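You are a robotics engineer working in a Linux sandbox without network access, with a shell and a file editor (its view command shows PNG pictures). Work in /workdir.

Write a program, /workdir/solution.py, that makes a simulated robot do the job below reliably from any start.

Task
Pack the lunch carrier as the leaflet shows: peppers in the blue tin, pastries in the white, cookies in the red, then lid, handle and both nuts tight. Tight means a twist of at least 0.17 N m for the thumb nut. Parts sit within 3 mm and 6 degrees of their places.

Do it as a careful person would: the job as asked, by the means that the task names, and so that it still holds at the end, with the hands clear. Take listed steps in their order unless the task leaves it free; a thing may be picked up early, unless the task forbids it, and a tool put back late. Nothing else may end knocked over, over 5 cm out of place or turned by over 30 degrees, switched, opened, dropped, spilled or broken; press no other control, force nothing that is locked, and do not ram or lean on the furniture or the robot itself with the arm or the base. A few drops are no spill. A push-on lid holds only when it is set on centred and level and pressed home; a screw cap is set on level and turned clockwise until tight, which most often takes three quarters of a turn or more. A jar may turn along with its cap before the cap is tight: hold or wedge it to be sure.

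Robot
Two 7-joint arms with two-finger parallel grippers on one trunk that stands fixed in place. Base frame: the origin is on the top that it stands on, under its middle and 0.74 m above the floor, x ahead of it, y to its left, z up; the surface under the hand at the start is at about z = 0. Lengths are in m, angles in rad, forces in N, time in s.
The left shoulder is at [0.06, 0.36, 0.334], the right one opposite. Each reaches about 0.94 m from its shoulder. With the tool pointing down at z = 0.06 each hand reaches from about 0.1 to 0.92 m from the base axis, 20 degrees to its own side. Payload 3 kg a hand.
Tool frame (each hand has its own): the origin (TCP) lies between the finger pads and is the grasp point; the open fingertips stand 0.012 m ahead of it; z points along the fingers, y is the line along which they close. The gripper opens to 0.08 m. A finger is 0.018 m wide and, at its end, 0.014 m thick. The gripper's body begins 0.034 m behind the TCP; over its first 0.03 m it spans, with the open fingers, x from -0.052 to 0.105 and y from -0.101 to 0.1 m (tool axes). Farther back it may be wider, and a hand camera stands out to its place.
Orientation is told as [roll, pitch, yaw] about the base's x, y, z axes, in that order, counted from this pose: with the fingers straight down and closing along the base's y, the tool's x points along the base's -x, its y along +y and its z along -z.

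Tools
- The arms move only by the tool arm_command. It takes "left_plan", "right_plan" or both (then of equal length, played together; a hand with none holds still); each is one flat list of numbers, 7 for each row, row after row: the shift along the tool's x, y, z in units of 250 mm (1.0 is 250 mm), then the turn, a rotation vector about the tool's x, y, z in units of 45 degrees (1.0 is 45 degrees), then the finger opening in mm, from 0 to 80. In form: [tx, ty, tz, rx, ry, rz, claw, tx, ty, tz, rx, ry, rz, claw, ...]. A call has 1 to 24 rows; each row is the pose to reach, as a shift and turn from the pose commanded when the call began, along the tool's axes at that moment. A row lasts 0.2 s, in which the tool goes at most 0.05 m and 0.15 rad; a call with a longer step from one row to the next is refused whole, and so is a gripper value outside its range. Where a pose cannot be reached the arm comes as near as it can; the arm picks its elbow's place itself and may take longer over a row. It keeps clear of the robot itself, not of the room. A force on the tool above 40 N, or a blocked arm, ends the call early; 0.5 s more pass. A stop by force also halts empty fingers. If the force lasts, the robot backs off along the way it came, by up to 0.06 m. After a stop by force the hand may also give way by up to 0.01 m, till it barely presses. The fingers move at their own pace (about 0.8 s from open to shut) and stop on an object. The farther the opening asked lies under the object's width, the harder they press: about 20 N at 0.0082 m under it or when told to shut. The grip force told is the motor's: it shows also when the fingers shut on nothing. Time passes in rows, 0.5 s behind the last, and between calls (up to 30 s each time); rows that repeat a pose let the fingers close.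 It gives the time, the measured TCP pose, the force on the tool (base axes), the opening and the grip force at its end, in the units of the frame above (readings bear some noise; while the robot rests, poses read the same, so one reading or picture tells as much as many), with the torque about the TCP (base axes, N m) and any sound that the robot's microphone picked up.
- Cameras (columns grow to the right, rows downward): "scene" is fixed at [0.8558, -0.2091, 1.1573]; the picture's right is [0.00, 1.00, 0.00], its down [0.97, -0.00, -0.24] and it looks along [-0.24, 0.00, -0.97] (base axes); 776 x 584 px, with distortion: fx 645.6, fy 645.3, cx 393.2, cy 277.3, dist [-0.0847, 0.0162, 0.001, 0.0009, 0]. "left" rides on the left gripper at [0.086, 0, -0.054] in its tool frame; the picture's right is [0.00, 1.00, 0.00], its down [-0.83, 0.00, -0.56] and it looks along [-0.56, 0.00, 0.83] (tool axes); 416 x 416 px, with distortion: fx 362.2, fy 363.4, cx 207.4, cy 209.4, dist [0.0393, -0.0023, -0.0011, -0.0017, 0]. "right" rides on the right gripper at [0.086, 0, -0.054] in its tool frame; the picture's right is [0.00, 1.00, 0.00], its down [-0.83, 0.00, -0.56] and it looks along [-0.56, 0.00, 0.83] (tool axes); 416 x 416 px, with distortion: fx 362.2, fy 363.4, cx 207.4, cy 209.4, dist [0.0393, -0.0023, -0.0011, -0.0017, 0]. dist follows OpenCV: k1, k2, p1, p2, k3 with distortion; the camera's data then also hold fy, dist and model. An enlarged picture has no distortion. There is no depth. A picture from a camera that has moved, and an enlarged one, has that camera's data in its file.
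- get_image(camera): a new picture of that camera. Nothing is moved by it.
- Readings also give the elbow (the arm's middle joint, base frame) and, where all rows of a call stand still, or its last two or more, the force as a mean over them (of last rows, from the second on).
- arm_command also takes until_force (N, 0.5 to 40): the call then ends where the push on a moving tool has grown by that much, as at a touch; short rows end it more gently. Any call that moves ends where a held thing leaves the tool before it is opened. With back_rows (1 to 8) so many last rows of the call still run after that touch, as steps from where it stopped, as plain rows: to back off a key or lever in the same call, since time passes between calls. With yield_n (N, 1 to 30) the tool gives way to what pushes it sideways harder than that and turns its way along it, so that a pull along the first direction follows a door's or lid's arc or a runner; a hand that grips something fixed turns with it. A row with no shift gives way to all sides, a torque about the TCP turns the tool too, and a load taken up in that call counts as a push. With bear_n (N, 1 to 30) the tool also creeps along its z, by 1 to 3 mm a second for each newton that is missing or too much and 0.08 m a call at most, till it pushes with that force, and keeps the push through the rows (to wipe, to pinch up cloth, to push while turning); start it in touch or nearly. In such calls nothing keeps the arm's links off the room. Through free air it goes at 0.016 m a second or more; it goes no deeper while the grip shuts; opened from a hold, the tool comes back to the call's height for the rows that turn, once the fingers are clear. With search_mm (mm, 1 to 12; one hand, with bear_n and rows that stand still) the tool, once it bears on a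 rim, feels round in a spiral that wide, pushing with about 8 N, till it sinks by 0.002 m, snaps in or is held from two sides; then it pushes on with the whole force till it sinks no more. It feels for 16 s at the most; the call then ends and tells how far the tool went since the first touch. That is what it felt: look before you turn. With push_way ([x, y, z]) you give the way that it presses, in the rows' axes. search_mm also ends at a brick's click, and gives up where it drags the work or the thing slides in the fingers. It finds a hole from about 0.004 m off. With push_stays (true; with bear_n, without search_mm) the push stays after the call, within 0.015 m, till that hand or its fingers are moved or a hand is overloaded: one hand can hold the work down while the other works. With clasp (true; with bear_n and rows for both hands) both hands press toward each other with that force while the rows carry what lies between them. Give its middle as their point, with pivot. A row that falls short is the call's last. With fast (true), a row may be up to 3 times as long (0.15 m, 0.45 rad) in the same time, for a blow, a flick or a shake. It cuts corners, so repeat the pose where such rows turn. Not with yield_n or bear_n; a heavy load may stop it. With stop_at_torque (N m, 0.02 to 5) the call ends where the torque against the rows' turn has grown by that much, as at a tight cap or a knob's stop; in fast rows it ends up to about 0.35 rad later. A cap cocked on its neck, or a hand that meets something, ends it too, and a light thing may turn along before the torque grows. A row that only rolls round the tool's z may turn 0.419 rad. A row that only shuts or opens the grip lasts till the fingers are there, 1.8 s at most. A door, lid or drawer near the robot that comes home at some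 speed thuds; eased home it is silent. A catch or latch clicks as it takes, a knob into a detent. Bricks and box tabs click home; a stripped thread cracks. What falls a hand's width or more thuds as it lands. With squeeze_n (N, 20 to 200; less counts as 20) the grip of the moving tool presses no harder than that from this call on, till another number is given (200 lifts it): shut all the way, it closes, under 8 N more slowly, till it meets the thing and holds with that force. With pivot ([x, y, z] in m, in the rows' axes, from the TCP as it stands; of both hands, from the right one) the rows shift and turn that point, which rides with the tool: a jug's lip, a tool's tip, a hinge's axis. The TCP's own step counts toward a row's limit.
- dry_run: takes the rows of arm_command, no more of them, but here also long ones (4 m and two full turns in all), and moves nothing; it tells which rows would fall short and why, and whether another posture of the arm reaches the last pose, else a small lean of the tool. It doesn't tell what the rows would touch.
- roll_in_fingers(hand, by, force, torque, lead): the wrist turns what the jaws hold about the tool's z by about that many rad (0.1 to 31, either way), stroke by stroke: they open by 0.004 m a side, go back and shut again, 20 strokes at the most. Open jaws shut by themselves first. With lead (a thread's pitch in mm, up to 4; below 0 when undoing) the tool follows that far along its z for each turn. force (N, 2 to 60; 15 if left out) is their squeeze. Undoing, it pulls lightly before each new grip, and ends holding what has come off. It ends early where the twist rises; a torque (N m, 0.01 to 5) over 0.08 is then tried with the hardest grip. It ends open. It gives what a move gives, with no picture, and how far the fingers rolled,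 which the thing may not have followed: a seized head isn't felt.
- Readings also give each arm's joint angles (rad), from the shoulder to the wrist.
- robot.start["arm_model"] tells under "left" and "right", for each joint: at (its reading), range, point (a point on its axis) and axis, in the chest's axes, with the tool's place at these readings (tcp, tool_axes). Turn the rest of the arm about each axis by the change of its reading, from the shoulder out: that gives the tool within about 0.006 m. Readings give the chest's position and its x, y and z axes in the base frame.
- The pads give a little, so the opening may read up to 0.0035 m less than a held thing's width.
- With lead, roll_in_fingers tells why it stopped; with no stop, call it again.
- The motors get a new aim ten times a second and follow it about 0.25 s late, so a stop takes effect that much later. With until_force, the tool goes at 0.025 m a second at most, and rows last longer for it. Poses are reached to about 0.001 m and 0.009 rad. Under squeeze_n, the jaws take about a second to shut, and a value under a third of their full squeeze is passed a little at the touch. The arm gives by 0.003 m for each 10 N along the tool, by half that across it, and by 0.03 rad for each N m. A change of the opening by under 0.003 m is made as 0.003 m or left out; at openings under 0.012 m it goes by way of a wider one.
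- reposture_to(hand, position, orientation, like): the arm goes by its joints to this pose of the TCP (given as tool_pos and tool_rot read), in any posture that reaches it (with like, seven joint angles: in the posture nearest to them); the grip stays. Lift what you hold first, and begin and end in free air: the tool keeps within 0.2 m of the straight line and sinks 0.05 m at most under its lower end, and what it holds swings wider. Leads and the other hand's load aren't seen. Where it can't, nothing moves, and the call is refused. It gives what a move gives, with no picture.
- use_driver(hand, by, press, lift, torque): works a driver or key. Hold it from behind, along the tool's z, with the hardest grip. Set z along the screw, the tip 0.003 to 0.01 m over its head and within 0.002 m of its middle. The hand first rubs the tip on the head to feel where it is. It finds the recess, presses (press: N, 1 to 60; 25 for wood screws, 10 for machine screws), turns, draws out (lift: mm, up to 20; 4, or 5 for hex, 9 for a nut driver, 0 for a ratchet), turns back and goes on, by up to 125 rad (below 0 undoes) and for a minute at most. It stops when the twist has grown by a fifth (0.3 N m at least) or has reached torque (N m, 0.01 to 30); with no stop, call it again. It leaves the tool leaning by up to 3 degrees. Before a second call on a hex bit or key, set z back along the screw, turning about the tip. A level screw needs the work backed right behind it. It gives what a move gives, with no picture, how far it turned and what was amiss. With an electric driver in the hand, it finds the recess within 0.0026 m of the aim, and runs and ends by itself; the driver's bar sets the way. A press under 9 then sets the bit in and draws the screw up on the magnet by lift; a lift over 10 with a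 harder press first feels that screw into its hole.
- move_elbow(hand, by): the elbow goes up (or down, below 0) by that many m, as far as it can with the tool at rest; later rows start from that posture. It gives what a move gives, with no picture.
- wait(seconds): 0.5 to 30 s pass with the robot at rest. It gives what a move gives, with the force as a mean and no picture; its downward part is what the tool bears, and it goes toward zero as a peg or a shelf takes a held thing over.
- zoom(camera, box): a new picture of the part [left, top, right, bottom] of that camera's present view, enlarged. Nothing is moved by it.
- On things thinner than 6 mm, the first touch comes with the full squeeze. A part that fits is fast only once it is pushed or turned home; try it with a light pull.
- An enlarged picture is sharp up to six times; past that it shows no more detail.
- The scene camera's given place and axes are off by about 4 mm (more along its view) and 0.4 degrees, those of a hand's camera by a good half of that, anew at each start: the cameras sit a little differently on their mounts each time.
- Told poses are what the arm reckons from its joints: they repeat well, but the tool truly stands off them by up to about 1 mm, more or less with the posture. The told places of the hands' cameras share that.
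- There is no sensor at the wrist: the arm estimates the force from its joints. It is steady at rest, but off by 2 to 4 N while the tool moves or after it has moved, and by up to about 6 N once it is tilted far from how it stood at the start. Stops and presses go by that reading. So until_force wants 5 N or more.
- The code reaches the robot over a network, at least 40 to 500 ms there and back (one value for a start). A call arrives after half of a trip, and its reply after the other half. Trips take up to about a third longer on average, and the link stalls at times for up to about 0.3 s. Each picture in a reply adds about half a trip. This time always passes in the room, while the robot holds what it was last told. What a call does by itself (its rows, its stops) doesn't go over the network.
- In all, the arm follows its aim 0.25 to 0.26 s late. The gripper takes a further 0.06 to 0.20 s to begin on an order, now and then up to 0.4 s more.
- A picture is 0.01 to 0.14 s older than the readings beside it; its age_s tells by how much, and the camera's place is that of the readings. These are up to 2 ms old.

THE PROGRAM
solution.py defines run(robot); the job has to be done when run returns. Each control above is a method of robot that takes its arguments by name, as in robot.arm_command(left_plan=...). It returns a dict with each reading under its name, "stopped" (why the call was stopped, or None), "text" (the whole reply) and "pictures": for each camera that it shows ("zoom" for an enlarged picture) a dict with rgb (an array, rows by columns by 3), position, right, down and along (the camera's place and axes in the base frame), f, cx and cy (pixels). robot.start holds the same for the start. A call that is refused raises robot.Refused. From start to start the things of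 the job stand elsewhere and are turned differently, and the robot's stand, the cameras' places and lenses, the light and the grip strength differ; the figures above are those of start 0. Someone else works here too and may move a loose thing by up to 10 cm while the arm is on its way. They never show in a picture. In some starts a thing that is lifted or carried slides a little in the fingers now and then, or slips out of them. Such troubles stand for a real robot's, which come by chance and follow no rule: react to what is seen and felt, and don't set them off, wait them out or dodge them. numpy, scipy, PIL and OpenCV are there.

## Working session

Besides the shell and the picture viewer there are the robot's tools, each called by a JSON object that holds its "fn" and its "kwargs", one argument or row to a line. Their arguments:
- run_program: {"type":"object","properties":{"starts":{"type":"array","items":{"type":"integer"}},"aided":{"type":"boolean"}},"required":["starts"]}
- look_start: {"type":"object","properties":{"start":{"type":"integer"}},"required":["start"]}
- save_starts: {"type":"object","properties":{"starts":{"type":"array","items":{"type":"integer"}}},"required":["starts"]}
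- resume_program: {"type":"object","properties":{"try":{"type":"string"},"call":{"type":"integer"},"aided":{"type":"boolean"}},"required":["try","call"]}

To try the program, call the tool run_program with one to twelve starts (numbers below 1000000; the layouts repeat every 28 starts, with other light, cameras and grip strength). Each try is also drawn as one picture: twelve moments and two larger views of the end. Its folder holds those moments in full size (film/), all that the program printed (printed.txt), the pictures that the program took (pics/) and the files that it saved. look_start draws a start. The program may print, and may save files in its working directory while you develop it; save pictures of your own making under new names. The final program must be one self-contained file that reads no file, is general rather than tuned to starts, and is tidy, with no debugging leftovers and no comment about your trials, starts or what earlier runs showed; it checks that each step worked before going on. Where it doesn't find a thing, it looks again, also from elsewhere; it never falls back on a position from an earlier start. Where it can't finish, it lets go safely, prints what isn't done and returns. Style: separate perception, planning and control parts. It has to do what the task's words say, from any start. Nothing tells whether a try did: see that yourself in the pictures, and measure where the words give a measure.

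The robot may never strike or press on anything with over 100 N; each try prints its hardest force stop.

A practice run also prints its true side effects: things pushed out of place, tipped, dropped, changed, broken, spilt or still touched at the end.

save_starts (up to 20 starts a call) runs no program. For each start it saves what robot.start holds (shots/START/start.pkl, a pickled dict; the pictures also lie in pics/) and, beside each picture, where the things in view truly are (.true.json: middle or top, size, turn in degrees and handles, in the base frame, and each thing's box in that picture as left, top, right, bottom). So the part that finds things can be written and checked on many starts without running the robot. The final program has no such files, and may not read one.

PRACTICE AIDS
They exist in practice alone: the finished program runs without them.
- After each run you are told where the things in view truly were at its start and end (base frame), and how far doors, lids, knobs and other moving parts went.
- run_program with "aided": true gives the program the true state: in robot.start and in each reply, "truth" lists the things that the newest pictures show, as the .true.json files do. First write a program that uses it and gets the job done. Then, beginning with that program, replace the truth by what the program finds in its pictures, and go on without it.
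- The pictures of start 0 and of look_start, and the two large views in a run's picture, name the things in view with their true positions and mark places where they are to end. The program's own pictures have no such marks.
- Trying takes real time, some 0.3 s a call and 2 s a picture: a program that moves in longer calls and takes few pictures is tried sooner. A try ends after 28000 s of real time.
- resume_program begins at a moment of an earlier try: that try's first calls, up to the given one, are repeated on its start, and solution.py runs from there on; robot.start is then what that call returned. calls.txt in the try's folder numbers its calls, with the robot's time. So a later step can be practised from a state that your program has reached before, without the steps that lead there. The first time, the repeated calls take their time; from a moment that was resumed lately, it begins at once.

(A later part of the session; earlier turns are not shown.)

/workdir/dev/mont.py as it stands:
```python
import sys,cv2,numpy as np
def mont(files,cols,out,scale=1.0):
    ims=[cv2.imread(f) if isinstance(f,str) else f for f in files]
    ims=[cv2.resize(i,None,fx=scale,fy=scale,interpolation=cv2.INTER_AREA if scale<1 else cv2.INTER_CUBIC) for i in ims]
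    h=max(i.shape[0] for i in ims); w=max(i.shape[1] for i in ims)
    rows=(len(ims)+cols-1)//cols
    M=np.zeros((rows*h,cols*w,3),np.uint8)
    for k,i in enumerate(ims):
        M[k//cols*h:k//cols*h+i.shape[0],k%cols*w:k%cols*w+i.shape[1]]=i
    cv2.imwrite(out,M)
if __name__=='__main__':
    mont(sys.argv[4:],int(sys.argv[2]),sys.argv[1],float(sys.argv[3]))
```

```bash
cd /workdir; cat src/f_job.py; cat dev/wrap.py
```

```text
# ======================================================================================================
# The job
# ======================================================================================================

ATTEMPTS = 5
SKEWS = np.array([0, 0, 2.5, -2.5, 0]) * DEG  # a part's yaw in the fingers is what the cameras measure worst
ALLOWED_SHIFT, ALLOWED_TURN = 3 * MM, 6 * DEG
MOST_STROKES = 10


class Packer(Crew):
    """The steps of the leaflet."""

    def __init__(self, robot):
        super().__init__(robot)
        self.served = None  # the place in which a part was last let go
        self.troubles = (Mishap, robot.Refused, ValueError, IndexError)  # the last two: a plan or fit with no solution

    def fetch(self, place):
        """Take up a part for a place, standing it up first if it has fallen over. Returns the arm that holds it."""
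        inspected = set()
        for _ in range(8):
            spare = [body for body in self.table.loose if body.kind == place.kind]
            if not spare:
                raise Mishap(f'no {place.kind} is to be seen')
            lodged = [body for body in spare if self.table.lodges(body)]
            body = min(lodged or spare, key=lambda body: body.pose.tilt + np.linalg.norm(body.centre - self.table.frame.centre))
            if body.pose.tilt > 3 * DEG and body not in inspected and not lodged:
                self.inspect(body)
                inspected.add(body)
            grips = righting_grips(body) if body.fallen else usual_grips(body.kind)
            drop = FOOD_DROP if body.kind in FOODS and not body.fallen else 0.0
            way = self.choose(body, grips, place.poses(self.table), drop=drop)
            if not way:
                self.rearrange(body)
            elif self.pick(body, way):
                return way.arm
        raise Mishap(f'no {place.kind} could be taken up')

    def rearrange(self, body):
        """Stand a part upright on a free spot; if the hand can't, at least move it there as it lies."""
        spots = free_poses(self.table, body)
        upright = [Pose((*pose.p[:2], MAT_TOP * MM), turn(Z, pose.yaw)) for pose in spots]
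        way = self.choose(body, righting_grips(body) if body.fallen else cramped_grips(body), upright)
        if not way and body.fallen:
            way = self.choose(body, cramped_grips(body), handiest(self.arms, body, spots, self.table.bodies(but=body)))
        if not way:
            raise Mishap(f'there is no room for the hand at the {body.kind}')
        if self.pick(body, way):
            self.set_down(way.arm, way.target)

    def target(self, arm, place):
        return place.nearest(self.table, arm.transfer.target)

    def over(self, arm, place, height, skew=0.0):
        """The tool pose that holds the load over its place, with its base at a height."""
        target = self.target(arm, place)
        return arm.bringing(target.raised(height - target.p[2]).spun(skew))

    def serve(self, arm, place, opening):
        self.served = place
        arm.let_go(opening)
        arm.clear_off()

    def side_views(self, arm, place):
        """Two pictures of a place from the other hand."""
        return self.watch(arm.other, place.poses(self.table)[0].p + Z * 0.01, 0.11, 2)

    def fill(self, place):
        """Put a piece of food into the topmost tin."""
        arm, tin = self.fetch(place), self.table.top
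        self.travel({arm: self.over(arm, place, HOVER), arm.other: self.posts(arm.other)[0]})
        side_view = self.watch(arm.other, (tin.centre + arm.tool.p) / 2, 0.12, 1)
        self.gauge(arm, [arm.look(), *side_view], tin)
        goal = release_pose(arm, self.target(arm, place), self.table.carrier)
        if arm.feel(goal.raised(HOVER - goal.p[2]), goal):
            raise Mishap(f'the {place.kind} met something on its way into the {tin.kind}')
        self.serve(arm, place, arm.transfer.grip.slack)
        self.confirm(place, self.look_in(arm, place.poses(self.table)[0].p, tin))

    def line_up(self, arm, place):
        """Hold the load over its place, and measure how it stands to the part that it must meet."""
        self.travel({arm: self.over(arm, place, HOVER), arm.other: self.posts(arm.other)[0]})
        if place.kind == 'nut':
            views = [arm.look(), *self.watch(arm.other, arm.carried.pose.p - Z * 20 * MM, 50 * MM, 2)]
        else:
            views = self.watch(arm.other, self.table.frame.pose.p + Z * 0.155, 0.105, 2)
        self.gauge(arm, views, place.base(self.table))

    def lower(self, arm, place, skew):
        """Take the load straight down to its place. Returns whether it went all the way."""
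        seat = place.height(self.table)
        inside = max(place.entry(self.table) - 10 * MM, seat + 2 * MM)
        blocked = arm.feel(self.over(arm, place, HOVER - 4 * MM, skew), self.over(arm, place, inside, skew),
                           force=PUSH if place.kind == 'nut' else TOUCH)
        if blocked or self.check_load(arm) > 4 * DEG:
            return False
        arm.feel(arm.aim.raised(seat - 4 * MM - arm.carried.pose.p[2]), force=PUSH)
        return arm.carried.pose.p[2] < seat + 3.5 * MM

    def stack(self, place):
        """Slip a tin, the handle or a nut over the rods, or set the lid on its tin."""
        arm = self.fetch(place)
        for skew in SKEWS:
            self.line_up(arm, place)
            if self.lower(arm, place, skew):
                self.serve(arm, place, arm.transfer.grip.wide)
                return self.confirm(place, self.side_views(arm, place))
            arm.clear_off()
        raise Mishap(f'the {place.kind} does not go on')

    def reach_nut(self, nut, place):
        """Bring open fingers down round a nut on its rod. Returns the arm, and its pose in the middle of a stroke."""
        seats = place.poses(self.table)
        way = self.choose(nut, usual_grips('nut'), seats, swings=(-STROKE / 2, STROKE / 2))
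        if not way:
            raise Mishap('there is no room for the hand at a nut')
        arm = way.arm
        arm.claw = way.grip.wide
        self.travel({arm: way.release.raised(40 * MM), arm.other: self.posts(arm.other)[0]})
        views = [arm.look(), *self.watch(arm.other, nut.centre, 50 * MM, 1)]
        fit_well([nut], views, [belief((2.5, 2.5, 3), 0.01)], 4 * MM, self.table.carrier)
        if nut.quality < PRESENT:
            raise Mishap('a nut is not where it was seen')
        middle = way.release.shifted((nut.pose.p - views[0].slip - way.target.p) * (1, 1, 0))
        if arm.feel(middle.raised(25 * MM), middle):
            raise Mishap('the fingers met something on their way down to a nut')
        return arm, middle

    def tighten(self, arm, middle):
        """Turn a nut that is near the handle until the fingers slip on it and it bears the twist that is asked for."""
        for _ in range(MOST_STROKES):
            if arm.stroke(middle) and arm.twist(middle) > TIGHT:
                return
        raise Mishap('a nut does not get tight')

    def screw(self, side, tight):
        """Run a nut down its thread until it nearly touches the handle, and tighten it if asked to."""
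        place = Place('nut', (side * ROD_X, 0, SEATS['nut']), (0, np.pi))
        nut = min((body for body in self.table.carrier if body.kind == 'nut'), key=lambda body: place.error(self.table, body))
        arm, middle = self.reach_nut(nut, place)
        while nut.pose.p[2] > (SEATS['nut'] + 0.8) * MM:
            arm.stroke(middle)
            nut.pose = nut.pose.raised(-STROKE / (2 * np.pi) * PITCH * MM)
        if tight:
            self.tighten(arm, middle)
        arm.let_go(OFF_NUT)
        arm.clear_off()
        nut.pose = self.check(place, self.side_views(arm, place), known=nut).pose

    def check(self, place, views, known=None):
        """Check in some pictures that a part sits in its place, and return it. It may be known as packed already."""
        base, part = place.base(self.table), Body(place.kind, place.poses(self.table)[0])
        seen = base.at(base.pose) if place.on_tin else self.table.whole(base, but=known)
        scenery = [body for body in self.table.carrier if body is not base and place.on_tin]
        fit_well([part, seen], views, [LOOSE, STANDING], 3.5 * MM, scenery)
        self.track(base, seen, views, [part, *scenery])
        shift, angle = place.error(self.table, part)
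        present = shows(part, views, [seen, *scenery]) and turned_right(part, views, [seen, *scenery])
        if not present or shift > ALLOWED_SHIFT or angle > ALLOWED_TURN:
            raise Mishap(f'the {place.kind} does not sit in its place')
        loose_fit = place.kind in FOODS
        return part.at(part.pose.levelled(place.height(self.table)) if loose_fit else place.nearest(self.table, part.pose))

    def confirm(self, place, views):
        """Note a part as packed, if the pictures show it in its place."""
        self.table.carrier.append(self.check(place, views))

    def take_stock(self):
        """Free the hands after a mishap, and find everything anew."""
        self.free_hands()
        self.survey()

    def pack(self, place, again):
        """Fill a place. On a further attempt, first see whether its part has come to rest in it, or near it."""
        self.table.loose = [body for body in self.table.loose if not self.table.lodges(body)]
        missing = sum(body.kind == place.kind for body in self.table.loose + self.table.carrier) < PARTS[place.kind]
        if again and (missing or self.served is place):
            spot = place.poses(self.table)[0]
            views = self.look_round(spot.p + Z * 0.02, 0.3)
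            try:
                return self.confirm(place, views)
            except Mishap:
                self.table.loose += filter(None, [find_lodged(views, place.kind, spot, self.table.carrier)])
        (self.fill if place.kind in FOODS else self.stack)(place)

    def steps(self):
        """The whole job as named steps. Each is told whether it is being tried again.

        The handle rocks on the lid's knob, so both nuts are run down before either is tightened.
        """
        steps = [(f'packing a {place.kind}', partial(self.pack, place)) for place in leaflet_order()]
        return steps + [('running the second nut down', lambda again: self.screw(1, tight=False)),
                        ('tightening the first nut', lambda again: self.screw(-1, tight=True)),
                        ('tightening the second nut', lambda again: self.screw(1, tight=True))]

    def persist(self, name, step):
        """Do a step, trying again after mishaps. Returns whether it worked."""
        self.tried = []
        for attempt in range(ATTEMPTS):
            try:
                if attempt or not self.table.carrier:
                    self.take_stock()
                step(attempt > 0)
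                return True
            except self.troubles as trouble:
                print(f'While {name}: {trouble}.')
        return False

    def retire(self):
        """Let go of everything and take both hands away from the table."""
        try:
            self.free_hands()
            self.travel({arm: arm.parking for arm in self.arms})
        except self.troubles as trouble:
            print(f'While taking the hands away: {trouble}.')


def run(robot):
    packer = Packer(robot)
    steps = packer.steps()
    while steps and packer.persist(*steps[0]):
        steps.pop(0)
    packer.retire()
    print('Not done: ' + ', '.join(name for name, _ in steps) + '.' if steps else 'The carrier is packed.')


# ---------------------------------------------------------------- development wrapper
import base64, pickle, time, sys, traceback
np.set_printoptions(precision=2, suppress=True, linewidth=200)
CALLS, CLOCK, SHOT, LAST = [0], [0.0], [0], []
def fmt(b): return f"{b.kind} p={np.round(b.pose.p*1000,2)} yaw={b.pose.yaw/DEG:.1f} tilt={b.pose.tilt/DEG:.1f} q={b.quality:.2f}"
LOG, TRUTH, JOINTS = open('log.txt', 'w'), open('truth.txt', 'w'), open('joints.txt', 'w')
def log(*a): print(f'[{CALLS[0]:4d} {CLOCK[0]:6.1f}]', *a, file=LOG, flush=True)
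def say(*a): log(*a); print(f'[{CALLS[0]} {CLOCK[0]:.0f}]', *a)
def draw(view, bodies, scenery=(), k=2):
    im = cv2.resize(np.ascontiguousarray(view.rgb[:, :, ::-1]), None, fx=k, fy=k, interpolation=cv2.INTER_CUBIC)
    for b in bodies:
        P, N = contours(view, b, blinds_of([o for o in (*bodies, *scenery) if o is not b]))
        for u in (view.project(P) if len(P) else ()):
            cv2.circle(im, tuple(np.round(((u + 0.5) * k - 0.5) * 16).astype(int)), 14, (0, 255, 0), -1, cv2.LINE_AA, 4)
    return im
class Spy:
    def __init__(self, robot, start): self._r, self.start, self.Refused = robot, start, robot.Refused
    def __getattr__(self, name):
        def call(**kw):
            r = getattr(self._r, name)(**kw)
            CALLS[0] += 1; CLOCK[0] = r.get('time_s', CLOCK[0])
            if name in ('get_image', 'zoom') and r.get('truth'):
                print(CALLS[0], kw.get('camera'), repr([(t['name'], t.get('centre'), t.get('yaw'), t.get('tilt'), t.get('foot_top_z'), {k: v for k, v in t.items() if k not in ('name', 'centre', 'yaw', 'tilt', 'foot_top_z', 'size', 'box')}) for t in r['truth']]), file=TRUTH, flush=True)
            if 'left_joint angles' in r: print(CALLS[0], r['left_joint angles'], r['right_joint angles'], file=JOINTS, flush=True)
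            if name == 'dry_run':
                if 'fall short' in r['text']: log('   dry', list(kw), r['text'][:160].replace('\n', ' '))
            elif name == 'move_elbow': log('    elbow', kw['hand'], np.array(r[kw['hand'] + '_joint angles']), r['stopped'] or '', [l for l in r['text'].splitlines() if 'leant' in l] or '')
            elif name not in ('get_image', 'zoom'):
                sides = LAST[:] = [s for s in ('left', 'right') if f'{s}_plan' in kw or kw.get('hand') == s] or LAST
                extra = [l for l in r['text'].splitlines() if not l.startswith(('left_', 'right_', 'chest', 'time')) and 'joints allow' not in l]
                log('   ', name[:3], {k: len(v) // 7 if 'plan' in k else v for k, v in kw.items()},
                    *[f"{s[0]} {np.array(r[s + '_tool_pos']) * 1000} h{r[s + '_tool_rot'][2] / DEG:.1f} F{np.array(r[s + '_ft_force'])} Tz{r[s + '_ft_torque'][2]} w{r[s + '_gripper_width'] * 1000:.1f}/{r[s + '_gripper_force']}" for s in sides],
                    (r['stopped'] or '')[-110:], ' '.join(extra)[:200] if not r['stopped'] or len(extra) > 1 else '')
            return r
        return call
def plain(b): return (b.kind, b.pose.p.tolist(), b.pose.R.tolist())
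def unplain(t): return Body(t[0], Pose(t[1], t[2]))
def plainview(v):
    return dict(png=cv2.imencode('.png', np.ascontiguousarray(v.rgb))[1], told=(v.told.p, v.told.R), mount=(v.mount.p, v.mount.R), focal=v.focal, middle=v.middle, lens=v.lens,
                blinds=[((FINGER + HAND).index(s), p.p, p.R, m) for s, p, m in v.blinds])
def shown(caller, before, bodies, views, scenery, extra='', **dump):
    SHOT[0] += 1
    log(f' fit{SHOT[0]:03d}', caller, '|', ' | '.join(f'{fmt(b)} d={(b.centre - a.centre) / MM} r={turn_vector(b.pose.R @ a.pose.R.T) / DEG}' for a, b in zip(before, bodies)),
        'slips', [np.round(v.slip / MM, 1).tolist() for v in views], extra)
    cv2.imwrite(f'fit{SHOT[0]:03d}_{caller}.jpg', np.hstack([cv2.resize(draw(v, bodies, scenery), (832, 832)) for v in views]), [cv2.IMWRITE_JPEG_QUALITY, 88])
    pickle.dump(dict(dump, bodies=[plain(b) for b in before], after=[plain(b) for b in bodies], views=[plainview(v) for v in views], scenery=[plain(b) for b in scenery]), open(f'fit{SHOT[0]:03d}_{caller}.pkl', 'wb'))
_fit_well, _refit = fit_well, refit
def fit_well(bodies, views, beliefs, reach=4 * MM, scenery=(), calibrate=False):
    before, t = [b.at(b.pose) for b in bodies], time.process_time()
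    _fit_well(bodies, views, beliefs, reach, scenery, calibrate)
    extra = f'paint {paint_match(bodies[0], views, scenery):.2f} cpu {time.process_time() - t:.1f}' + (f' mount {views[0].mount.p / MM} {turn_vector(views[0].mount.R) / DEG}' if calibrate else '')
    shown(sys._getframe(1).f_code.co_name, before, bodies, views, scenery, extra, beliefs=beliefs, reach=reach)
def refit(body, views, mats, scenery=(), reach=6 * MM, least_paint=0.0):
    out = _refit(body, views, mats, scenery, reach, least_paint)
    if sys._getframe(1).f_code.co_name == 'pick': shown('pick', [body], [out], views, scenery, mats=mats and [plain(b) for b in mats])
    return out
def traced(cls, name, describe=lambda *a: ''):
    inner = getattr(cls, name)
    def outer(self, *a, **k):
        log(name, *[x.kind if hasattr(x, 'kind') else x.side if hasattr(x, 'side') else '' for x in a])
        t = time.process_time()
        try: out = inner(self, *a, **k)
        except Mishap as m:
            if not getattr(m, 'told', 0): log('MISHAP in', name, m); m.told = 1
            raise
        except (ValueError, IndexError) as m:
            if not getattr(m, 'told', 0): log('MISHAP BUG', traceback.format_exc()); m.told = 1
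            raise
        text = describe(self, out, *a)
        if text: log(name, '->', text, f'cpu {time.process_time() - t:.1f}')
        return out
    setattr(cls, name, outer)
def way_text(self, w, *a):
    if not w: return 'none'
    return f'{w.arm.side} pick {w.pick.p / MM} h{heading_of(w.pick) / DEG:.0f} lean {angle_between(w.pick.R[:, 2], -Z) / DEG:.0f} release {w.release.p / MM} h{heading_of(w.release) / DEG:.0f} lean {angle_between(w.release.R[:, 2], -Z) / DEG:.0f} gripcost {w.grip.cost}'
traced(Crew, 'choose', way_text)
traced(Crew, 'survey', lambda self, out: '\n' + '\n'.join(fmt(b) for b in self.table.bodies()))
traced(Crew, 'inspect', lambda self, out, body: fmt(body))
traced(Crew, 'pick', lambda self, out, *a: str(out))
traced(Crew, 'set_down')
traced(Crew, 'gauge', lambda self, out, arm, *a: f'load in tool {arm.load.pose.p / MM} nominal {arm.transfer.grip.pose.inverse().p / MM} rot {turn_vector(arm.load.pose.R @ arm.transfer.grip.pose.R) / DEG}')
traced(Packer, 'confirm', lambda self, out, place, *a: f'rel {place.base(self.table).pose.inverse()(self.table.carrier[-1].pose.p) / MM} want {place.spot} error {place.error(self.table, self.table.carrier[-1])[0] / MM:.1f} mm {place.error(self.table, self.table.carrier[-1])[1] / DEG:.1f} deg')
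for _n in ('fetch', 'rearrange', 'fill', 'stack', 'tighten', 'screw', 'take_stock', 'retire'):
    if hasattr(Packer, _n): traced(Packer, _n)
_play = play
def play(routes, **options):
    plans = {arm: arm.plan(route[:ROWS_PER_CALL]) for arm, route in routes.items()}
    ends = {arm: ([p for p in route[:ROWS_PER_CALL] if isinstance(p, Pose)] or [None])[-1] for arm, route in routes.items()}
    stopped = _play(routes, **options)
    for arm, end in ends.items():
        if end and not stopped and not arm.is_at(end, 4 * MM, 2 * DEG):
            log('STALL', arm.side, 'want', end.p / MM, f'h{heading_of(end) / DEG:.0f}', 'gap', arm.tool.gap(end)[0] / MM, arm.tool.gap(end)[1] / DEG, arm.joints, arm.other.joints,
                arm.robot.dry_run(**{f'{arm.side}_plan': np.ravel(arm.plan(straight(arm.aim, end)[:24])).tolist()})['text'][:400])
    return stopped
traced(Arm, 'twist', lambda self, out, *a: f'{out:.2f}')
def checkpoint(self):
    st = self.left.robot.start
    state = dict(calls=CALLS[0], shot=SHOT[0], table={k: [plain(b) for b in getattr(self.table, k)] for k in ('fixtures', 'loose', 'carrier')},
                 arms={a.side: (a.mount.p.tolist(), a.mount.R.tolist(), float(a.claw)) for a in self.arms},
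                 start={'chest position': list(st['chest position']), 'arm_model': st['arm_model'],
                        'lens': {s: {k: st['pictures'][s][k] for k in ('f', 'cx', 'cy')} for s in ('left', 'right')}})
    open(f'state{INDEX[0]:02d}.txt', 'w').write(repr(dict(state, index=INDEX[0])))
_persist, _steps, INDEX = Packer.persist, Packer.steps, [0]
def persist(self, name, step):
    if not self.table.carrier:
        try: self.take_stock()
        except Mishap as m: log('first survey failed', m)
    INDEX[0] += 1
    if self.table.carrier and not any(a.load for a in self.arms): checkpoint(self)
    log('=====', INDEX[0], name)
    if INDEX[0] >= STOP_AT: raise SystemExit
    done = _persist(self, name, step)
    log('done' if done else 'FAILED', name)
    return done
Packer.persist = persist
_run = run
def run(robot):
    start = dict(robot.start)
    if STATE:
        if 'left_joint angles' not in start: start = dict(robot.wait(seconds=0.5)); STATE['calls'] += 1
        CALLS[0], SHOT[0] = STATE['calls'], STATE['shot']
        start.update({k: v for k, v in STATE['start'].items() if k != 'lens'})
        start['pictures'] = {s: dict(v, rgb=np.zeros((416, 416, 3))) for s, v in STATE['start']['lens'].items()}
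        def steps(self):
            for k, v in STATE['table'].items(): setattr(self.table, k, [unplain(t) for t in v])
            for a in self.arms:
                p, R, a.claw = STATE['arms'][a.side]; a.mount = Pose(p, R)
            INDEX[0] = STATE.get('index', len(self.table.carrier)) - 1
            return _steps(self)[INDEX[0]:]
        Packer.steps = steps
    try: _run(Spy(robot, start))
    except SystemExit: say('stopped as asked')
    except Exception: log(traceback.format_exc()); print(traceback.format_exc()[-300:])
    say('end')
```

```bash
cd /workdir; cat /tmp/slips.py; python3 /tmp/slips.py 2>&1 | cut -c1-220 | tail -40; cat dev/lib.py; cat /tmp/n1.py
```

```text
import glob, re
for d in sorted(glob.glob('/workdir/runs/0[23]*_start*')):
    try: L = open(d + '/log.txt').read().splitlines()
    except: continue
    n_pick = sum('pick -> True' in l for l in L)
    print(d.split('/')[-1], 'picks', n_pick)
    grip = None
    for i, l in enumerate(L):
        m = re.match(r'\[\s*(\d+)\s+(\S+)\].*squeeze_n.*?([lr]) \[(.*?)\]', l)
        if m: grip = (float(m.group(2)), m.group(4))
        if 'MISHAP' in l and 'not in the fingers' in l:
            moves = [x for x in L[max(0, i - 14):i] if re.search(r'\]\s+arm', x)]
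            last = moves[-1]
            print('    ', l[:13], l.split('MISHAP')[1][:45], '| grip at', grip, '|', re.sub(r'\s+', ' ', last)[:200].replace('_plan', ''), '...', last[-70:] if 'left the' in last else '')
024_start16 picks 0
024_start2 picks 0
024_start3 picks 0
024_start4 picks 0
024_start5 picks 0
024_start6 picks 0
024_start7 picks 0
024_start9 picks 0
025_start11 picks 19
     [ 437  958.9]  in pick the cookie is not in the fingers | grip at (956.6, '473.3  50.6  24.7') | [ 436 958.9] arm {'left': 1} l [473.5 50.8 49.6] h-119.9 F[-0.6 -0.1 1.3] Tz-0.12 w36.7/0.2  ... 
025_start13 picks 15
025_start14 picks 19
025_start22 picks 12
027_start13 picks 17
027_start17 picks 18
027_start22 picks 18
027_start27 picks 18
028_start16 picks 21
     [  35   82.7]  in stack the blue tin is not in the fingers | grip at (77.7, ' 530.  -457.4   59.7') | [ 33 80.7] arm {'right': 14, 'left': 14} l [455.4 334.5 360.2] h-31.6 F[ 0.2 -1.9 -2.4] Tz0.15 w80.1/0.0 r [ 525.
     [ 236  436.4]  in pick the red tin is not in the fingers | grip at (433.5, ' 364.3 -369.    41.4') | [ 234 434.4] arm {'right': 2} r [ 364.1 -369. 66.4] h101.5 F[-0.2 0. -2.3] Tz-0.01 w0.0/30.6  ... 
     [ 261  479.3]  in stack the red tin is not in the fingers | grip at (474.2, ' 324.6 -396.7   32.7') | [ 259 477.3] arm {'right': 24} r [ 338.6 -360.7 84.1] h-46.8 F[ 0.4 1. -0.7] Tz0.02 w0.0/32.2 stopped in row 5 (r
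     [ 363  635.8]  in fill the cookie is not in the fingers | grip at (633.1, '433.3 243.3  24.3') | [ 362 635.8] arm {'left': 14} l [446.3 125.9 93.1] h-58.8 F[-0.1 1.3 -1.5] Tz0.03 w35.8/0.0 stopped in row 4 (left han
028_start18 picks 5
028_start2 picks 10
028_start6 picks 17
029_start29 picks 12
     [ 166  381.0]  in set_down the pepper is not in the fingers | grip at (375.8, '663.6 -47.1  27.7') | [ 165 381.0] arm {'right': 13} r [640.6 56.7 58.4] h152.3 F[-1.3 -0.7 1.5] Tz0.35 w34.9/0.1 stopped in row 13 (rig
029_start30 picks 6
     [ 152  356.3]  in pick the pepper is not in the fingers | grip at (355.1, '653.4 311.9  20.1') | [ 151 356.3] arm {'left': 2} l [653.4 311.9 45.6] h-92.4 F[-1.6 0.2 0. ] Tz-0.03 w37.2/8.4  ... 
029_start33 picks 4
029_start46 picks 20
     [ 130  263.3]  in pick the pepper is not in the fingers | grip at (261.7, '657.4 111.2  25.9') | [ 129 263.3] arm {'left': 2} l [657.4 112.1 51.2] h32.9 F[-1.2 -0.9 -2.6] Tz0.05 w36.5/6.7  ... 
030_start47 picks 20
030_start49 picks 18
030_start51 picks 1
     [  35   87.5]  in stack the blue tin is not in the fingers | grip at (80.9, ' 559.6 -399.2   58.8') | [ 33 85.6] arm {'right': 13, 'left': 13} l [397.8 42.1 363.3] h-59.8 F[ 1.6 1.9 -0.8] Tz-0.17 w80.1/0.1 r [ 527. 
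030_start52 picks 19
     [ 148  366.4]  in set_down the pepper is not in the fingers | grip at (362.3, ' 644.5 -101.4   19.4') | [ 147 366.4] arm {'right': 18} r [642.9 13.5 50.8] h122.7 F[0.7 2. 0.6] Tz-0.24 w35.4/0.0 stopped in row 7 (rig
     [ 177  448.4]  in set_down the pepper is not in the fingers | grip at (444.9, '647.5 -45.3  27.3') | [ 176 448.4] arm {'right': 14} r [645.8 22.9 55.6] h130.7 F[1.1 0.9 1.3] Tz0.0 w34.8/0.0 stopped in row 6 (right h
     [ 425  925.2]  in pick the handle is not in the fingers | grip at (920.4, '400.1  34.6  43.9') | [ 423 922.8] arm {'left': 1} l [399.6 34.5 68.9] h-107.1 F[ 0.4 1.6 -0.4] Tz-0.01 w0.0/18.7  ... 
import glob, json, sys, time, pickle, os
sys.path.insert(0,'/workdir/dev')
from mont import mont
for _f in sorted(glob.glob('/workdir/src/[a-z]_*.py')):
    exec(compile(open(_f).read(), _f, 'exec'))
np.set_printoptions(precision=4, suppress=True, linewidth=170)
def loadpic(f):
    d = json.load(open(f[:-4] + '.json')); d['rgb'] = cv2.imread(f)[:, :, ::-1].copy(); return d
def tool_of(view): return view.told @ CAMERA.inverse()
def loadview(f, mount=None, opening=0.08):
    v = View(loadpic(f), mount)
    if opening is not None: v.blinds = [(s, p, 1.5*MM) for s, p in hand_pieces(tool_of(v), opening)[:4]]
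    return v
def draw(view, bodies, k=2, scenery=(), col=(0,255,0)):
    im = cv2.resize(np.ascontiguousarray(view.rgb[:, :, ::-1]), None, fx=k, fy=k, interpolation=cv2.INTER_CUBIC)
    for b in bodies:
        P, N = contours(view, b, blinds_of([o for o in (*bodies, *scenery) if o is not b]))
        if len(P):
            for u in view.project(P):
                cv2.circle(im, tuple(np.round(((u + 0.5) * k - 0.5) * 16).astype(int)), 16, col, -1, cv2.LINE_AA, 4)
    return im
def fmt(b): return f"{b.kind} p={np.round(b.pose.p*1000,2)} yaw={b.pose.yaw/DEG:.2f} tilt={b.pose.tilt/DEG:.1f} q={b.quality:.2f}"
def survey_views(d):
    fs = [f for f in sorted(glob.glob(d + '/pics/*.png')) if '000_' not in f][:6]
    return [loadview(f) for f in fs]
def survey_truth(d):
    T = {}
    for l in json.load(open(d + '/truth.json')):
        for t in l: T[(t['name'], round(t['centre'][0], 2), round(t['centre'][1], 2))] = t
    return list(T.values())
def unplain(t): return Body(t[0], Pose(t[1], t[2]))
def loadfit(f):
    d = pickle.load(open(f, 'rb')); V = []
    for v in d['views']:
        R = v['told'][1]
        V.append(View(dict(rgb=cv2.imdecode(v['png'], 1), position=v['told'][0], right=R[:, 0], down=R[:, 1], along=R[:, 2], f=v['focal'][0], fy=v['focal'][1], cx=v['middle'][0], cy=v['middle'][1], dist=v['lens']),
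                      Pose(*v['mount']), [((FINGER + HAND)[i], Pose(p, R), m) for i, p, R, m in v['blinds']]))
    d['views'] = V
    for k in ('bodies', 'after', 'scenery', 'mats'):
        if d.get(k): d[k] = [unplain(t) for t in d[k]]
    return d
import sys; sys.path.insert(0,'/workdir/dev')
from lib import *
st = pickle.load(open('/workdir/shots/13/start.pkl','rb'))
class R: start = st
P = Packer(R())
D = pickle.load(open('/workdir/v/det13.pkl','rb'))
T = P.table
for k, v in D.items(): setattr(T, k, [unplain(t) for t in v])
nut = [b for b in T.loose if b.kind == 'nut'][1]; T.loose = [nut]
place = leaflet_order()[-1]
for xy in ((0.591, 0.271), (0.5, 0.1), (0.45, -0.1), (0.62, -0.25)):
  for yaw in range(0, 180, 45):
    nut.pose = at_rest(Body('nut', Pose((*xy, 0.02), turn(Z, yaw*DEG) @ turn(Y, np.pi/2))), T.mats).pose
    out = []
    for flip in (0, 1):
        if flip: nut.pose = Pose(nut.pose(Z * 12 * MM), nut.pose.R @ turn(X, np.pi))
        w = transfers(P.arms, nut, righting_grips(nut), place.poses(T), T.bodies(but=nut))
        spots = free_poses(T, nut); up = [Pose((*p.p[:2], MAT_TOP * MM), turn(Z, p.yaw)) for p in spots]
        w2 = transfers(P.arms, nut, righting_grips(nut), up, T.bodies(but=nut))
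        out.append((len(w), len(w2), [round(angle_between(x.R[:,2], -Z)/DEG) for x in (w[0].pick, w[0].release)] if w else ''))
    print(xy, yaw, nut.centre, out)
```

```bash
cd /workdir; ls runs/030_start51; cut -c1-260 runs/030_start51/log.txt | sed -n 30,140p
```

```text
calls.txt
film.png
fit001_calibrate.jpg
fit001_calibrate.pkl
fit002_calibrate.jpg
fit002_calibrate.pkl
fit003_pick.jpg
fit003_pick.pkl
fit004_holds.jpg
fit004_holds.pkl
fit005_holds.jpg
fit005_holds.pkl
fit006_holds.jpg
fit006_holds.pkl
fit007_check.jpg
fit007_check.pkl
fit008_check.jpg
fit008_check.pkl
fit009_check.jpg
fit009_check.pkl
fit010_check.jpg
fit010_check.pkl
joints.txt
log.txt
printed.txt
solution.py
state01.txt
truth.txt
pepper p=[464.55 282.08  -0.06] yaw=-0.4 tilt=6.4 q=0.74
red tin p=[ 404.73 -378.77    8.  ] yaw=119.6 tilt=0.0 q=0.74
white tin p=[ 607.86 -602.65    8.  ] yaw=132.0 tilt=0.0 q=0.73
blue tin p=[ 612.48 -406.66    7.99] yaw=82.6 tilt=0.0 q=0.72
pepper p=[654.05  53.93   8.  ] yaw=0.0 tilt=0.0 q=0.70
nut p=[609.33 265.97   6.67] yaw=0.8 tilt=39.9 q=0.70
pepper p=[664.78 -23.84   8.  ] yaw=0.6 tilt=0.0 q=0.68
pepper p=[546.24 101.36   8.  ] yaw=-0.0 tilt=0.0 q=0.63
frame p=[ 529.08 -184.84   -0.  ] yaw=-2.1 tilt=0.0 q=0.66 cpu 37.9
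[  24   49.0] ===== 1 packing a blue tin
[  24   49.0] stack blue tin
[  24   49.0] fetch blue tin
[  24   49.0] choose blue tin  
[  26   49.0] choose -> right pick [ 557.14 -399.5    59.  ] h-97 lean 0 release [ 527.  -240.6   55.3] h-2 lean 0 gripcost 0.0 cpu 0.5
[  26   49.0] pick blue tin 
[  27   76.1]     arm {'right_plan': 7} r [ 557.  -399.9  128.5] h-97.3 F[ 1.3 -0.2  0.3] Tz0.0 w21.3/0.0  
[  28   76.1]  fit003 pick | blue tin p=[ 614.74 -406.65    8.  ] yaw=82.2 tilt=0.0 q=0.62 d=[2.25 0.01 0.01] r=[ 0.    0.   -0.41] slips [[-0.0, 0.0, -1.8]] 
[  29   79.9]     arm {'right_plan': 4, 'until_force': 6.0} r [ 559.5 -399.3   58.7] h-97.8 F[0.  0.5 1.4] Tz0.19 w21.3/0.1  
[  30   80.9]     arm {'right_plan': 1, 'squeeze_n': 200} r [ 559.6 -399.2   58.8] h-97.7 F[0.2 0.9 1.4] Tz0.23 w3.8/21.8  
[  31   81.9]     arm {'right_plan': 2} r [ 558.6 -399.3   84.2] h-97.8 F[1.7 0.1 1.7] Tz0.08 w3.8/22.0  
[  32   81.9]  fit004 holds | blue tin p=[ 612.82 -407.19   34.93] yaw=82.1 tilt=1.4 q=0.71 d=[ 0.05 -0.49  1.85] r=[ 0.23  1.   -0.03] slips [[-0.4, 0.2, -0.4]] paint 1.00 cpu 0.3
[  32   81.9] pick -> True cpu 0.7
[  33   85.6]     arm {'right_plan': 13, 'left_plan': 13} l [397.8  42.1 363.3] h-59.8 F[ 1.6  1.9 -0.8] Tz-0.17 w80.1/0.1 r [ 527.  -240.9  227. ] h-1.7 F[-0.5 -0.4  0.5] Tz0.2 w0.0/15.9 stopped in row 13 (right hand): the held thing left the tool; the comman
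[  34   85.6]  fit005 holds | blue tin p=[ 524.75 -185.44  177.16] yaw=178.4 tilt=1.7 q=0.15 d=[-3.08 -0.06 -1.87] r=[-0.43  1.57  0.21] slips [[0.7, 0.7, 0.4]] paint 0.29 cpu 0.3
[  35   87.5]     wai {'seconds': 1.0} l [397.8  42.2 363.3] h-59.7 F[ 1.6  2.  -0.7] Tz-0.15 w80.1/0.0 r [ 527.  -240.8  226.9] h-1.8 F[-0.6 -0.4  0.5] Tz0.2 w0.0/15.2  
[  35   87.5] MISHAP in stack the blue tin is not in the fingers
[  35   87.5] take_stock
[  36   87.5]  fit006 holds | blue tin p=[ 524.74 -184.61  177.33] yaw=178.2 tilt=2.2 q=0.15 d=[-2.86 -0.12 -1.61] r=[0.56 1.99 0.12] slips [[0.7, 1.0, 0.4]] paint 0.29 cpu 0.2
[  37   89.5]     wai {'seconds': 1.0} l [397.8  42.2 363.3] h-59.7 F[ 1.9  2.  -0.7] Tz-0.16 w80.1/0.0 r [ 527.  -240.8  226.9] h-1.8 F[-0.6 -0.4  0.4] Tz0.19 w0.0/15.2  
[  38   90.6]     arm {'right_plan': 1} r [ 527.  -240.8  226.9] h-1.8 F[-0.6 -0.5  0.4] Tz0.2 w3.8/0.1  
[  38   90.6] survey
[  39   93.5]     arm {'left_plan': 11, 'right_plan': 11} l [398.4 150.6 461. ] h0.4 F[-0.9  3.6 -1.4] Tz-0.16 w80.1/0.2 r [ 307.9 -419.7  485.5] h0.1 F[2.4 0.5 0.2] Tz0.1 w3.8/0.1  
[  42   95.8]     arm {'left_plan': 6, 'right_plan': 6} l [560.3 249.7 356.6] h-0.1 F[0.5 2.8 0.1] Tz-0.14 w80.1/0.1 r [ 521.4 -279.6  426.4] h0.2 F[-0.9 -0.5  2.5] Tz-0.01 w3.8/0.1  
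[  45   98.6]     arm {'left_plan': 6, 'right_plan': 6} l [560.4  29.6 356.9] h-0.2 F[ 1.1  4.9 -0.6] Tz-0.05 w80.1/0.1 r [ 540.2 -520.4  426.8] h0.2 F[-0.2 -0.5  3.2] Tz0.13 w3.8/0.1  
[  48  101.7]     arm {'left_plan': 2, 'right_plan': 2} l [566.    0.1 354.9] h-0.3 F[1.2 2.2 0.9] Tz-0.01 w80.1/0.2 r [ 513.4 -600.1  403.7] h-0.1 F[0.  1.4 2.3] Tz0.23 w3.8/0.0  
[  51  105.2]     arm {'left_plan': 9, 'right_plan': 9} l [547.2 398.9 355.5] h0.3 F[ 1.4  1.2 -0.2] Tz-0.16 w80.1/0.0 r [ 497.6 -201.1  355.1] h-0.2 F[1.2 0.4 2. ] Tz0.15 w3.8/0.0  
[  54  107.7]     arm {'left_plan': 4, 'right_plan': 4} l [460.2 351.4 406.9] h-0.2 F[1.5 2.6 0.3] Tz-0.05 w80.1/0.1 r [ 381.2 -299.5  406.8] h-0.2 F[-1.6  0.4  1.1] Tz0.22 w3.8/0.1  
[  56  107.7] survey -> 
food mat p=[518.32  98.94  -0.01] yaw=-0.0 tilt=0.0 q=0.77
tin mat p=[ 529.63 -489.02    0.  ] yaw=-7.6 tilt=0.0 q=0.66
leaflet p=[313.62  99.11   0.  ] yaw=-0.9 tilt=0.0 q=0.83
pastry p=[554.17 -15.34   8.  ] yaw=0.0 tilt=0.0 q=0.92
pastry p=[387.33 200.37   8.  ] yaw=-0.0 tilt=0.0 q=0.91
lid p=[ 389.07 -590.54    8.  ] yaw=0.0 tilt=0.0 q=0.90
cookie p=[477.14 136.24   8.  ] yaw=0.0 tilt=0.0 q=0.88
cookie p=[525.34 216.4    8.  ] yaw=-0.0 tilt=0.0 q=0.88
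cookie p=[487.09 -20.95   8.  ] yaw=-0.0 tilt=0.0 q=0.88
cookie p=[477.11  58.08   8.  ] yaw=-0.0 tilt=0.0 q=0.86
nut p=[612.36 144.28   8.  ] yaw=0.0 tilt=0.0 q=0.82
handle p=[414.86   6.24   8.  ] yaw=94.5 tilt=0.0 q=0.75
pepper p=[464.55 282.08  -0.06] yaw=-0.4 tilt=6.4 q=0.74
red tin p=[ 404.73 -378.77    8.  ] yaw=119.6 tilt=0.0 q=0.74
white tin p=[ 607.86 -602.65    8.  ] yaw=132.0 tilt=0.0 q=0.73
pepper p=[654.05  53.93   8.  ] yaw=0.0 tilt=0.0 q=0.70
nut p=[609.33 265.97   6.67] yaw=0.8 tilt=39.9 q=0.70
pepper p=[664.78 -23.84   8.  ] yaw=0.6 tilt=0.0 q=0.68
pepper p=[546.24 101.36   8.  ] yaw=-0.0 tilt=0.0 q=0.63
frame p=[ 529.08 -184.84   -0.  ] yaw=-2.1 tilt=0.0 q=0.66 cpu 4.4
[  57  112.3]     arm {'right_plan': 8} r [ 463.7 -240.   217.6] h40.1 F[0.4 0.6 0.8] Tz-0.07 w3.8/0.1  
[  59  115.4]     arm {'right_plan': 12} r [ 572.4 -258.6  217.2] h120.3 F[-0.8  0.9  0.9] Tz0.22 w3.8/0.0  
[  60  115.4] confirm blue tin 
[  60  115.4]  fit007 check | blue tin p=[ 527.89 -182.08    4.98] yaw=-2.5 tilt=3.6 q=0.25 d=[-1.9  -0.07  0.58] r=[ 3.53 -0.88 -0.36] | frame p=[ 527.12 -184.3     0.  ] yaw=-2.6 tilt=0.0 q=0.41 d=[-1.96  0.54  0.  ] r=[ 0.    0.   -0.49] slips [[0.1, 0.1, -
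[  60  115.4] MISHAP in confirm the blue tin does not sit in its place
[  60  115.4] stack blue tin
[  60  115.4] fetch blue tin
[  60  115.4] MISHAP in fetch no blue tin is to be seen
[  60  115.4] take_stock
[  60  115.4] survey
[  61  124.8]     arm {'left_plan': 17, 'right_plan': 17} l [397.6 149.9 461.3] h0.0 F[ 0.7  2.4 -0.9] Tz-0.2 w80.1/0.1 r [ 306.1 -419.3  484.7] h-0.2 F[0.3 0.6 1.6] Tz0.13 w3.8/0.1  
[  64  127.7]     arm {'left_plan': 6, 'right_plan': 6} l [559.5 248.8 357.6] h-0.3 F[-2.   3.7 -0.6] Tz-0.07 w80.1/0.1 r [ 519.6 -280.2  427.9] h0.0 F[1.  1.3 2.3] Tz0.46 w3.8/0.0  
[  67  130.6]     arm {'left_plan': 6, 'right_plan': 6} l [560.6  30.2 356.5] h0.0 F[0.1 3.1 0.3] Tz-0.03 w80.1/0.1 r [ 539.6 -520.8  427.2] h0.0 F[ 0.  -1.1  2.8] Tz0.15 w3.8/0.0  
[  70  134.1]     arm {'left_plan': 2, 'right_plan': 2} l [566.6   0.3 355.5] h0.1 F[ 0.5  2.3 -0.7] Tz-0.12 w80.1/0.1 r [ 514.4 -599.4  403.1] h0.1 F[0.5 1.1 2.4] Tz0.03 w3.8/0.1  
[  73  137.6]     arm {'left_plan': 9, 'right_plan': 9} l [547.6 398.7 355.1] h0.0 F[ 0.4  1.8 -0.7] Tz-0.1 w80.1/0.0 r [ 497.8 -200.   355. ] h0.2 F[0.  1.1 3. ] Tz0.13 w3.8/0.0  
[  76  140.0]     arm {'left_plan': 4, 'right_plan': 4} l [461.2 350.2 407.1] h0.1 F[ 0.6  1.6 -1. ] Tz-0.07 w80.1/0.0 r [ 380.8 -298.9  406.8] h-0.1 F[-0.1 -0.4  2.4] Tz0.06 w3.8/0.1  
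[  78  140.0] survey -> 
food mat p=[518.32  98.94  -0.01] yaw=-0.0 tilt=0.0 q=0.77
tin mat p=[ 529.63 -489.02    0.  ] yaw=-7.6 tilt=0.0 q=0.66
leaflet p=[313.62  99.11   0.  ] yaw=-0.9 tilt=0.0 q=0.83
pastry p=[554.17 -15.34   8.  ] yaw=0.0 tilt=0.0 q=0.92
pastry p=[387.33 200.37   8.  ] yaw=-0.0 tilt=0.0 q=0.91
lid p=[ 389.07 -590.54    8.  ] yaw=0.0 tilt=0.0 q=0.90
cookie p=[477.14 136.24   8.  ] yaw=0.0 tilt=0.0 q=0.88
cookie p=[525.34 216.4    8.  ] yaw=-0.0 tilt=0.0 q=0.88
cookie p=[487.09 -20.95   8.  ] yaw=-0.0 tilt=0.0 q=0.88
cookie p=[477.11  58.08   8.  ] yaw=-0.0 tilt=0.0 q=0.86
nut p=[612.36 144.28   8.  ] yaw=0.0 tilt=0.0 q=0.82
handle p=[414.86   6.24   8.  ] yaw=94.5 tilt=0.0 q=0.75
pepper p=[464.55 282.08  -0.06] yaw=-0.4 tilt=6.4 q=0.74
red tin p=[ 404.73 -378.77    8.  ] yaw=119.6 tilt=0.0 q=0.74
white tin p=[ 607.86 -602.65    8.  ] yaw=132.0 tilt=0.0 q=0.73
pepper p=[654.05  53.93   8.  ] yaw=0.0 tilt=0.0 q=0.70
nut p=[609.33 265.97   6.67] yaw=0.8 tilt=39.9 q=0.70
pepper p=[664.78 -23.84   8.  ] yaw=0.6 tilt=0.0 q=0.68
pepper p=[546.24 101.36   8.  ] yaw=-0.0 tilt=0.0 q=0.63
frame p=[ 527.12 -184.3    -0.  ] yaw=-2.6 tilt=0.0 q=0.66 cpu 4.7
[  79  145.2]     arm {'right_plan': 8} r [ 462.4 -238.6  217.3] h40.1 F[1.  0.3 0.7] Tz0.09 w3.8/0.1  
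[  81  148.4]     arm {'right_plan': 12} r [ 569.9 -258.7  218. ] h120.0 F[0.1 1.2 0.4] Tz0.12 w3.8/0.1  
[  82  148.4] confirm blue tin 
[  82  148.4]  fit008 check | blue tin p=[ 528.33 -182.82    5.24] yaw=-4.1 tilt=3.5 q=0.26 d=[-0.48 -0.72  0.86] r=[ 2.77 -2.06 -1.45] | frame p=[ 526.58 -183.93    0.  ] yaw=-2.6 tilt=0.0 q=0.43 d=[-0.54  0.37  0.  ] r=[0.   0.   0.07] slips [[-0.1, 0.1, 0.1
[  82  148.4] MISHAP in confirm the blue tin does not sit in its place
[  82  148.4] stack blue tin
[  82  148.4] fetch blue tin
[  82  148.4] MISHAP in fetch no blue tin is to be seen
[  82  148.4] take_stock
[  82  148.4] survey
[  83  159.6]     arm {'left_plan': 17, 'right_plan': 17} l [398.2 150.2 461.9] h0.0 F[-1.   2.1 -0.3] Tz-0.04 w80.1/0.0 r [ 306.4 -419.5  484.3] h0.0 F[1.1 0.9 1.7] Tz-0.05 w3.8/0.1  
[  86  162.6]     arm {'left_plan': 6, 'right_plan': 6} l [561.  250.5 356.6] h-0.1 F[-0.7  1.5 -0.3] Tz-0.02 w80.1/0.2 r [ 520.2 -280.6  427.2] h-0.2 F[-0.3 -0.1  3.3] Tz0.02 w3.8/0.0  
[  89  164.9]     arm {'left_plan': 6, 'right_plan': 6} l [560.9  29.3 357.2] h-0.1 F[ 1.4  2.6 -1.8] Tz0.0 w80.1/0.0 r [ 539.5 -521.2  426.9] h-0.2 F[ 0.6 -1.2  3.5] Tz0.25 w3.8/0.2  
[  92  167.7]     arm {'left_plan': 2, 'right_plan': 2} l [567.   -0.  355.8] h0.2 F[0.3 2.8 0.1] Tz-0.06 w80.1/0.0 r [ 513.3 -600.8  403.4] h0.0 F[-0.4 -0.4  2. ] Tz0.1 w3.8/0.0  
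[  95  171.2]     arm {'left_plan': 9, 'right_plan': 9} l [547.4 399.6 355. ] h0.2 F[ 0.4  2.8 -1.7] Tz-0.19 w80.1/0.0 r [ 496.5 -200.   354.6] h0.1 F[0.  0.9 3. ] Tz0.19 w3.8/0.0  
[  98  173.6]     arm {'left_plan': 4, 'right_plan': 4} l [460.2 350.5 406.5] h-0.1 F[-1.3  2.  -0.3] Tz-0.15 w80.1/0.1 r [ 380.6 -299.6  406.3] h0.1 F[ 1.4 -1.4  2. ] Tz0.13 w3.8/0.1  
```

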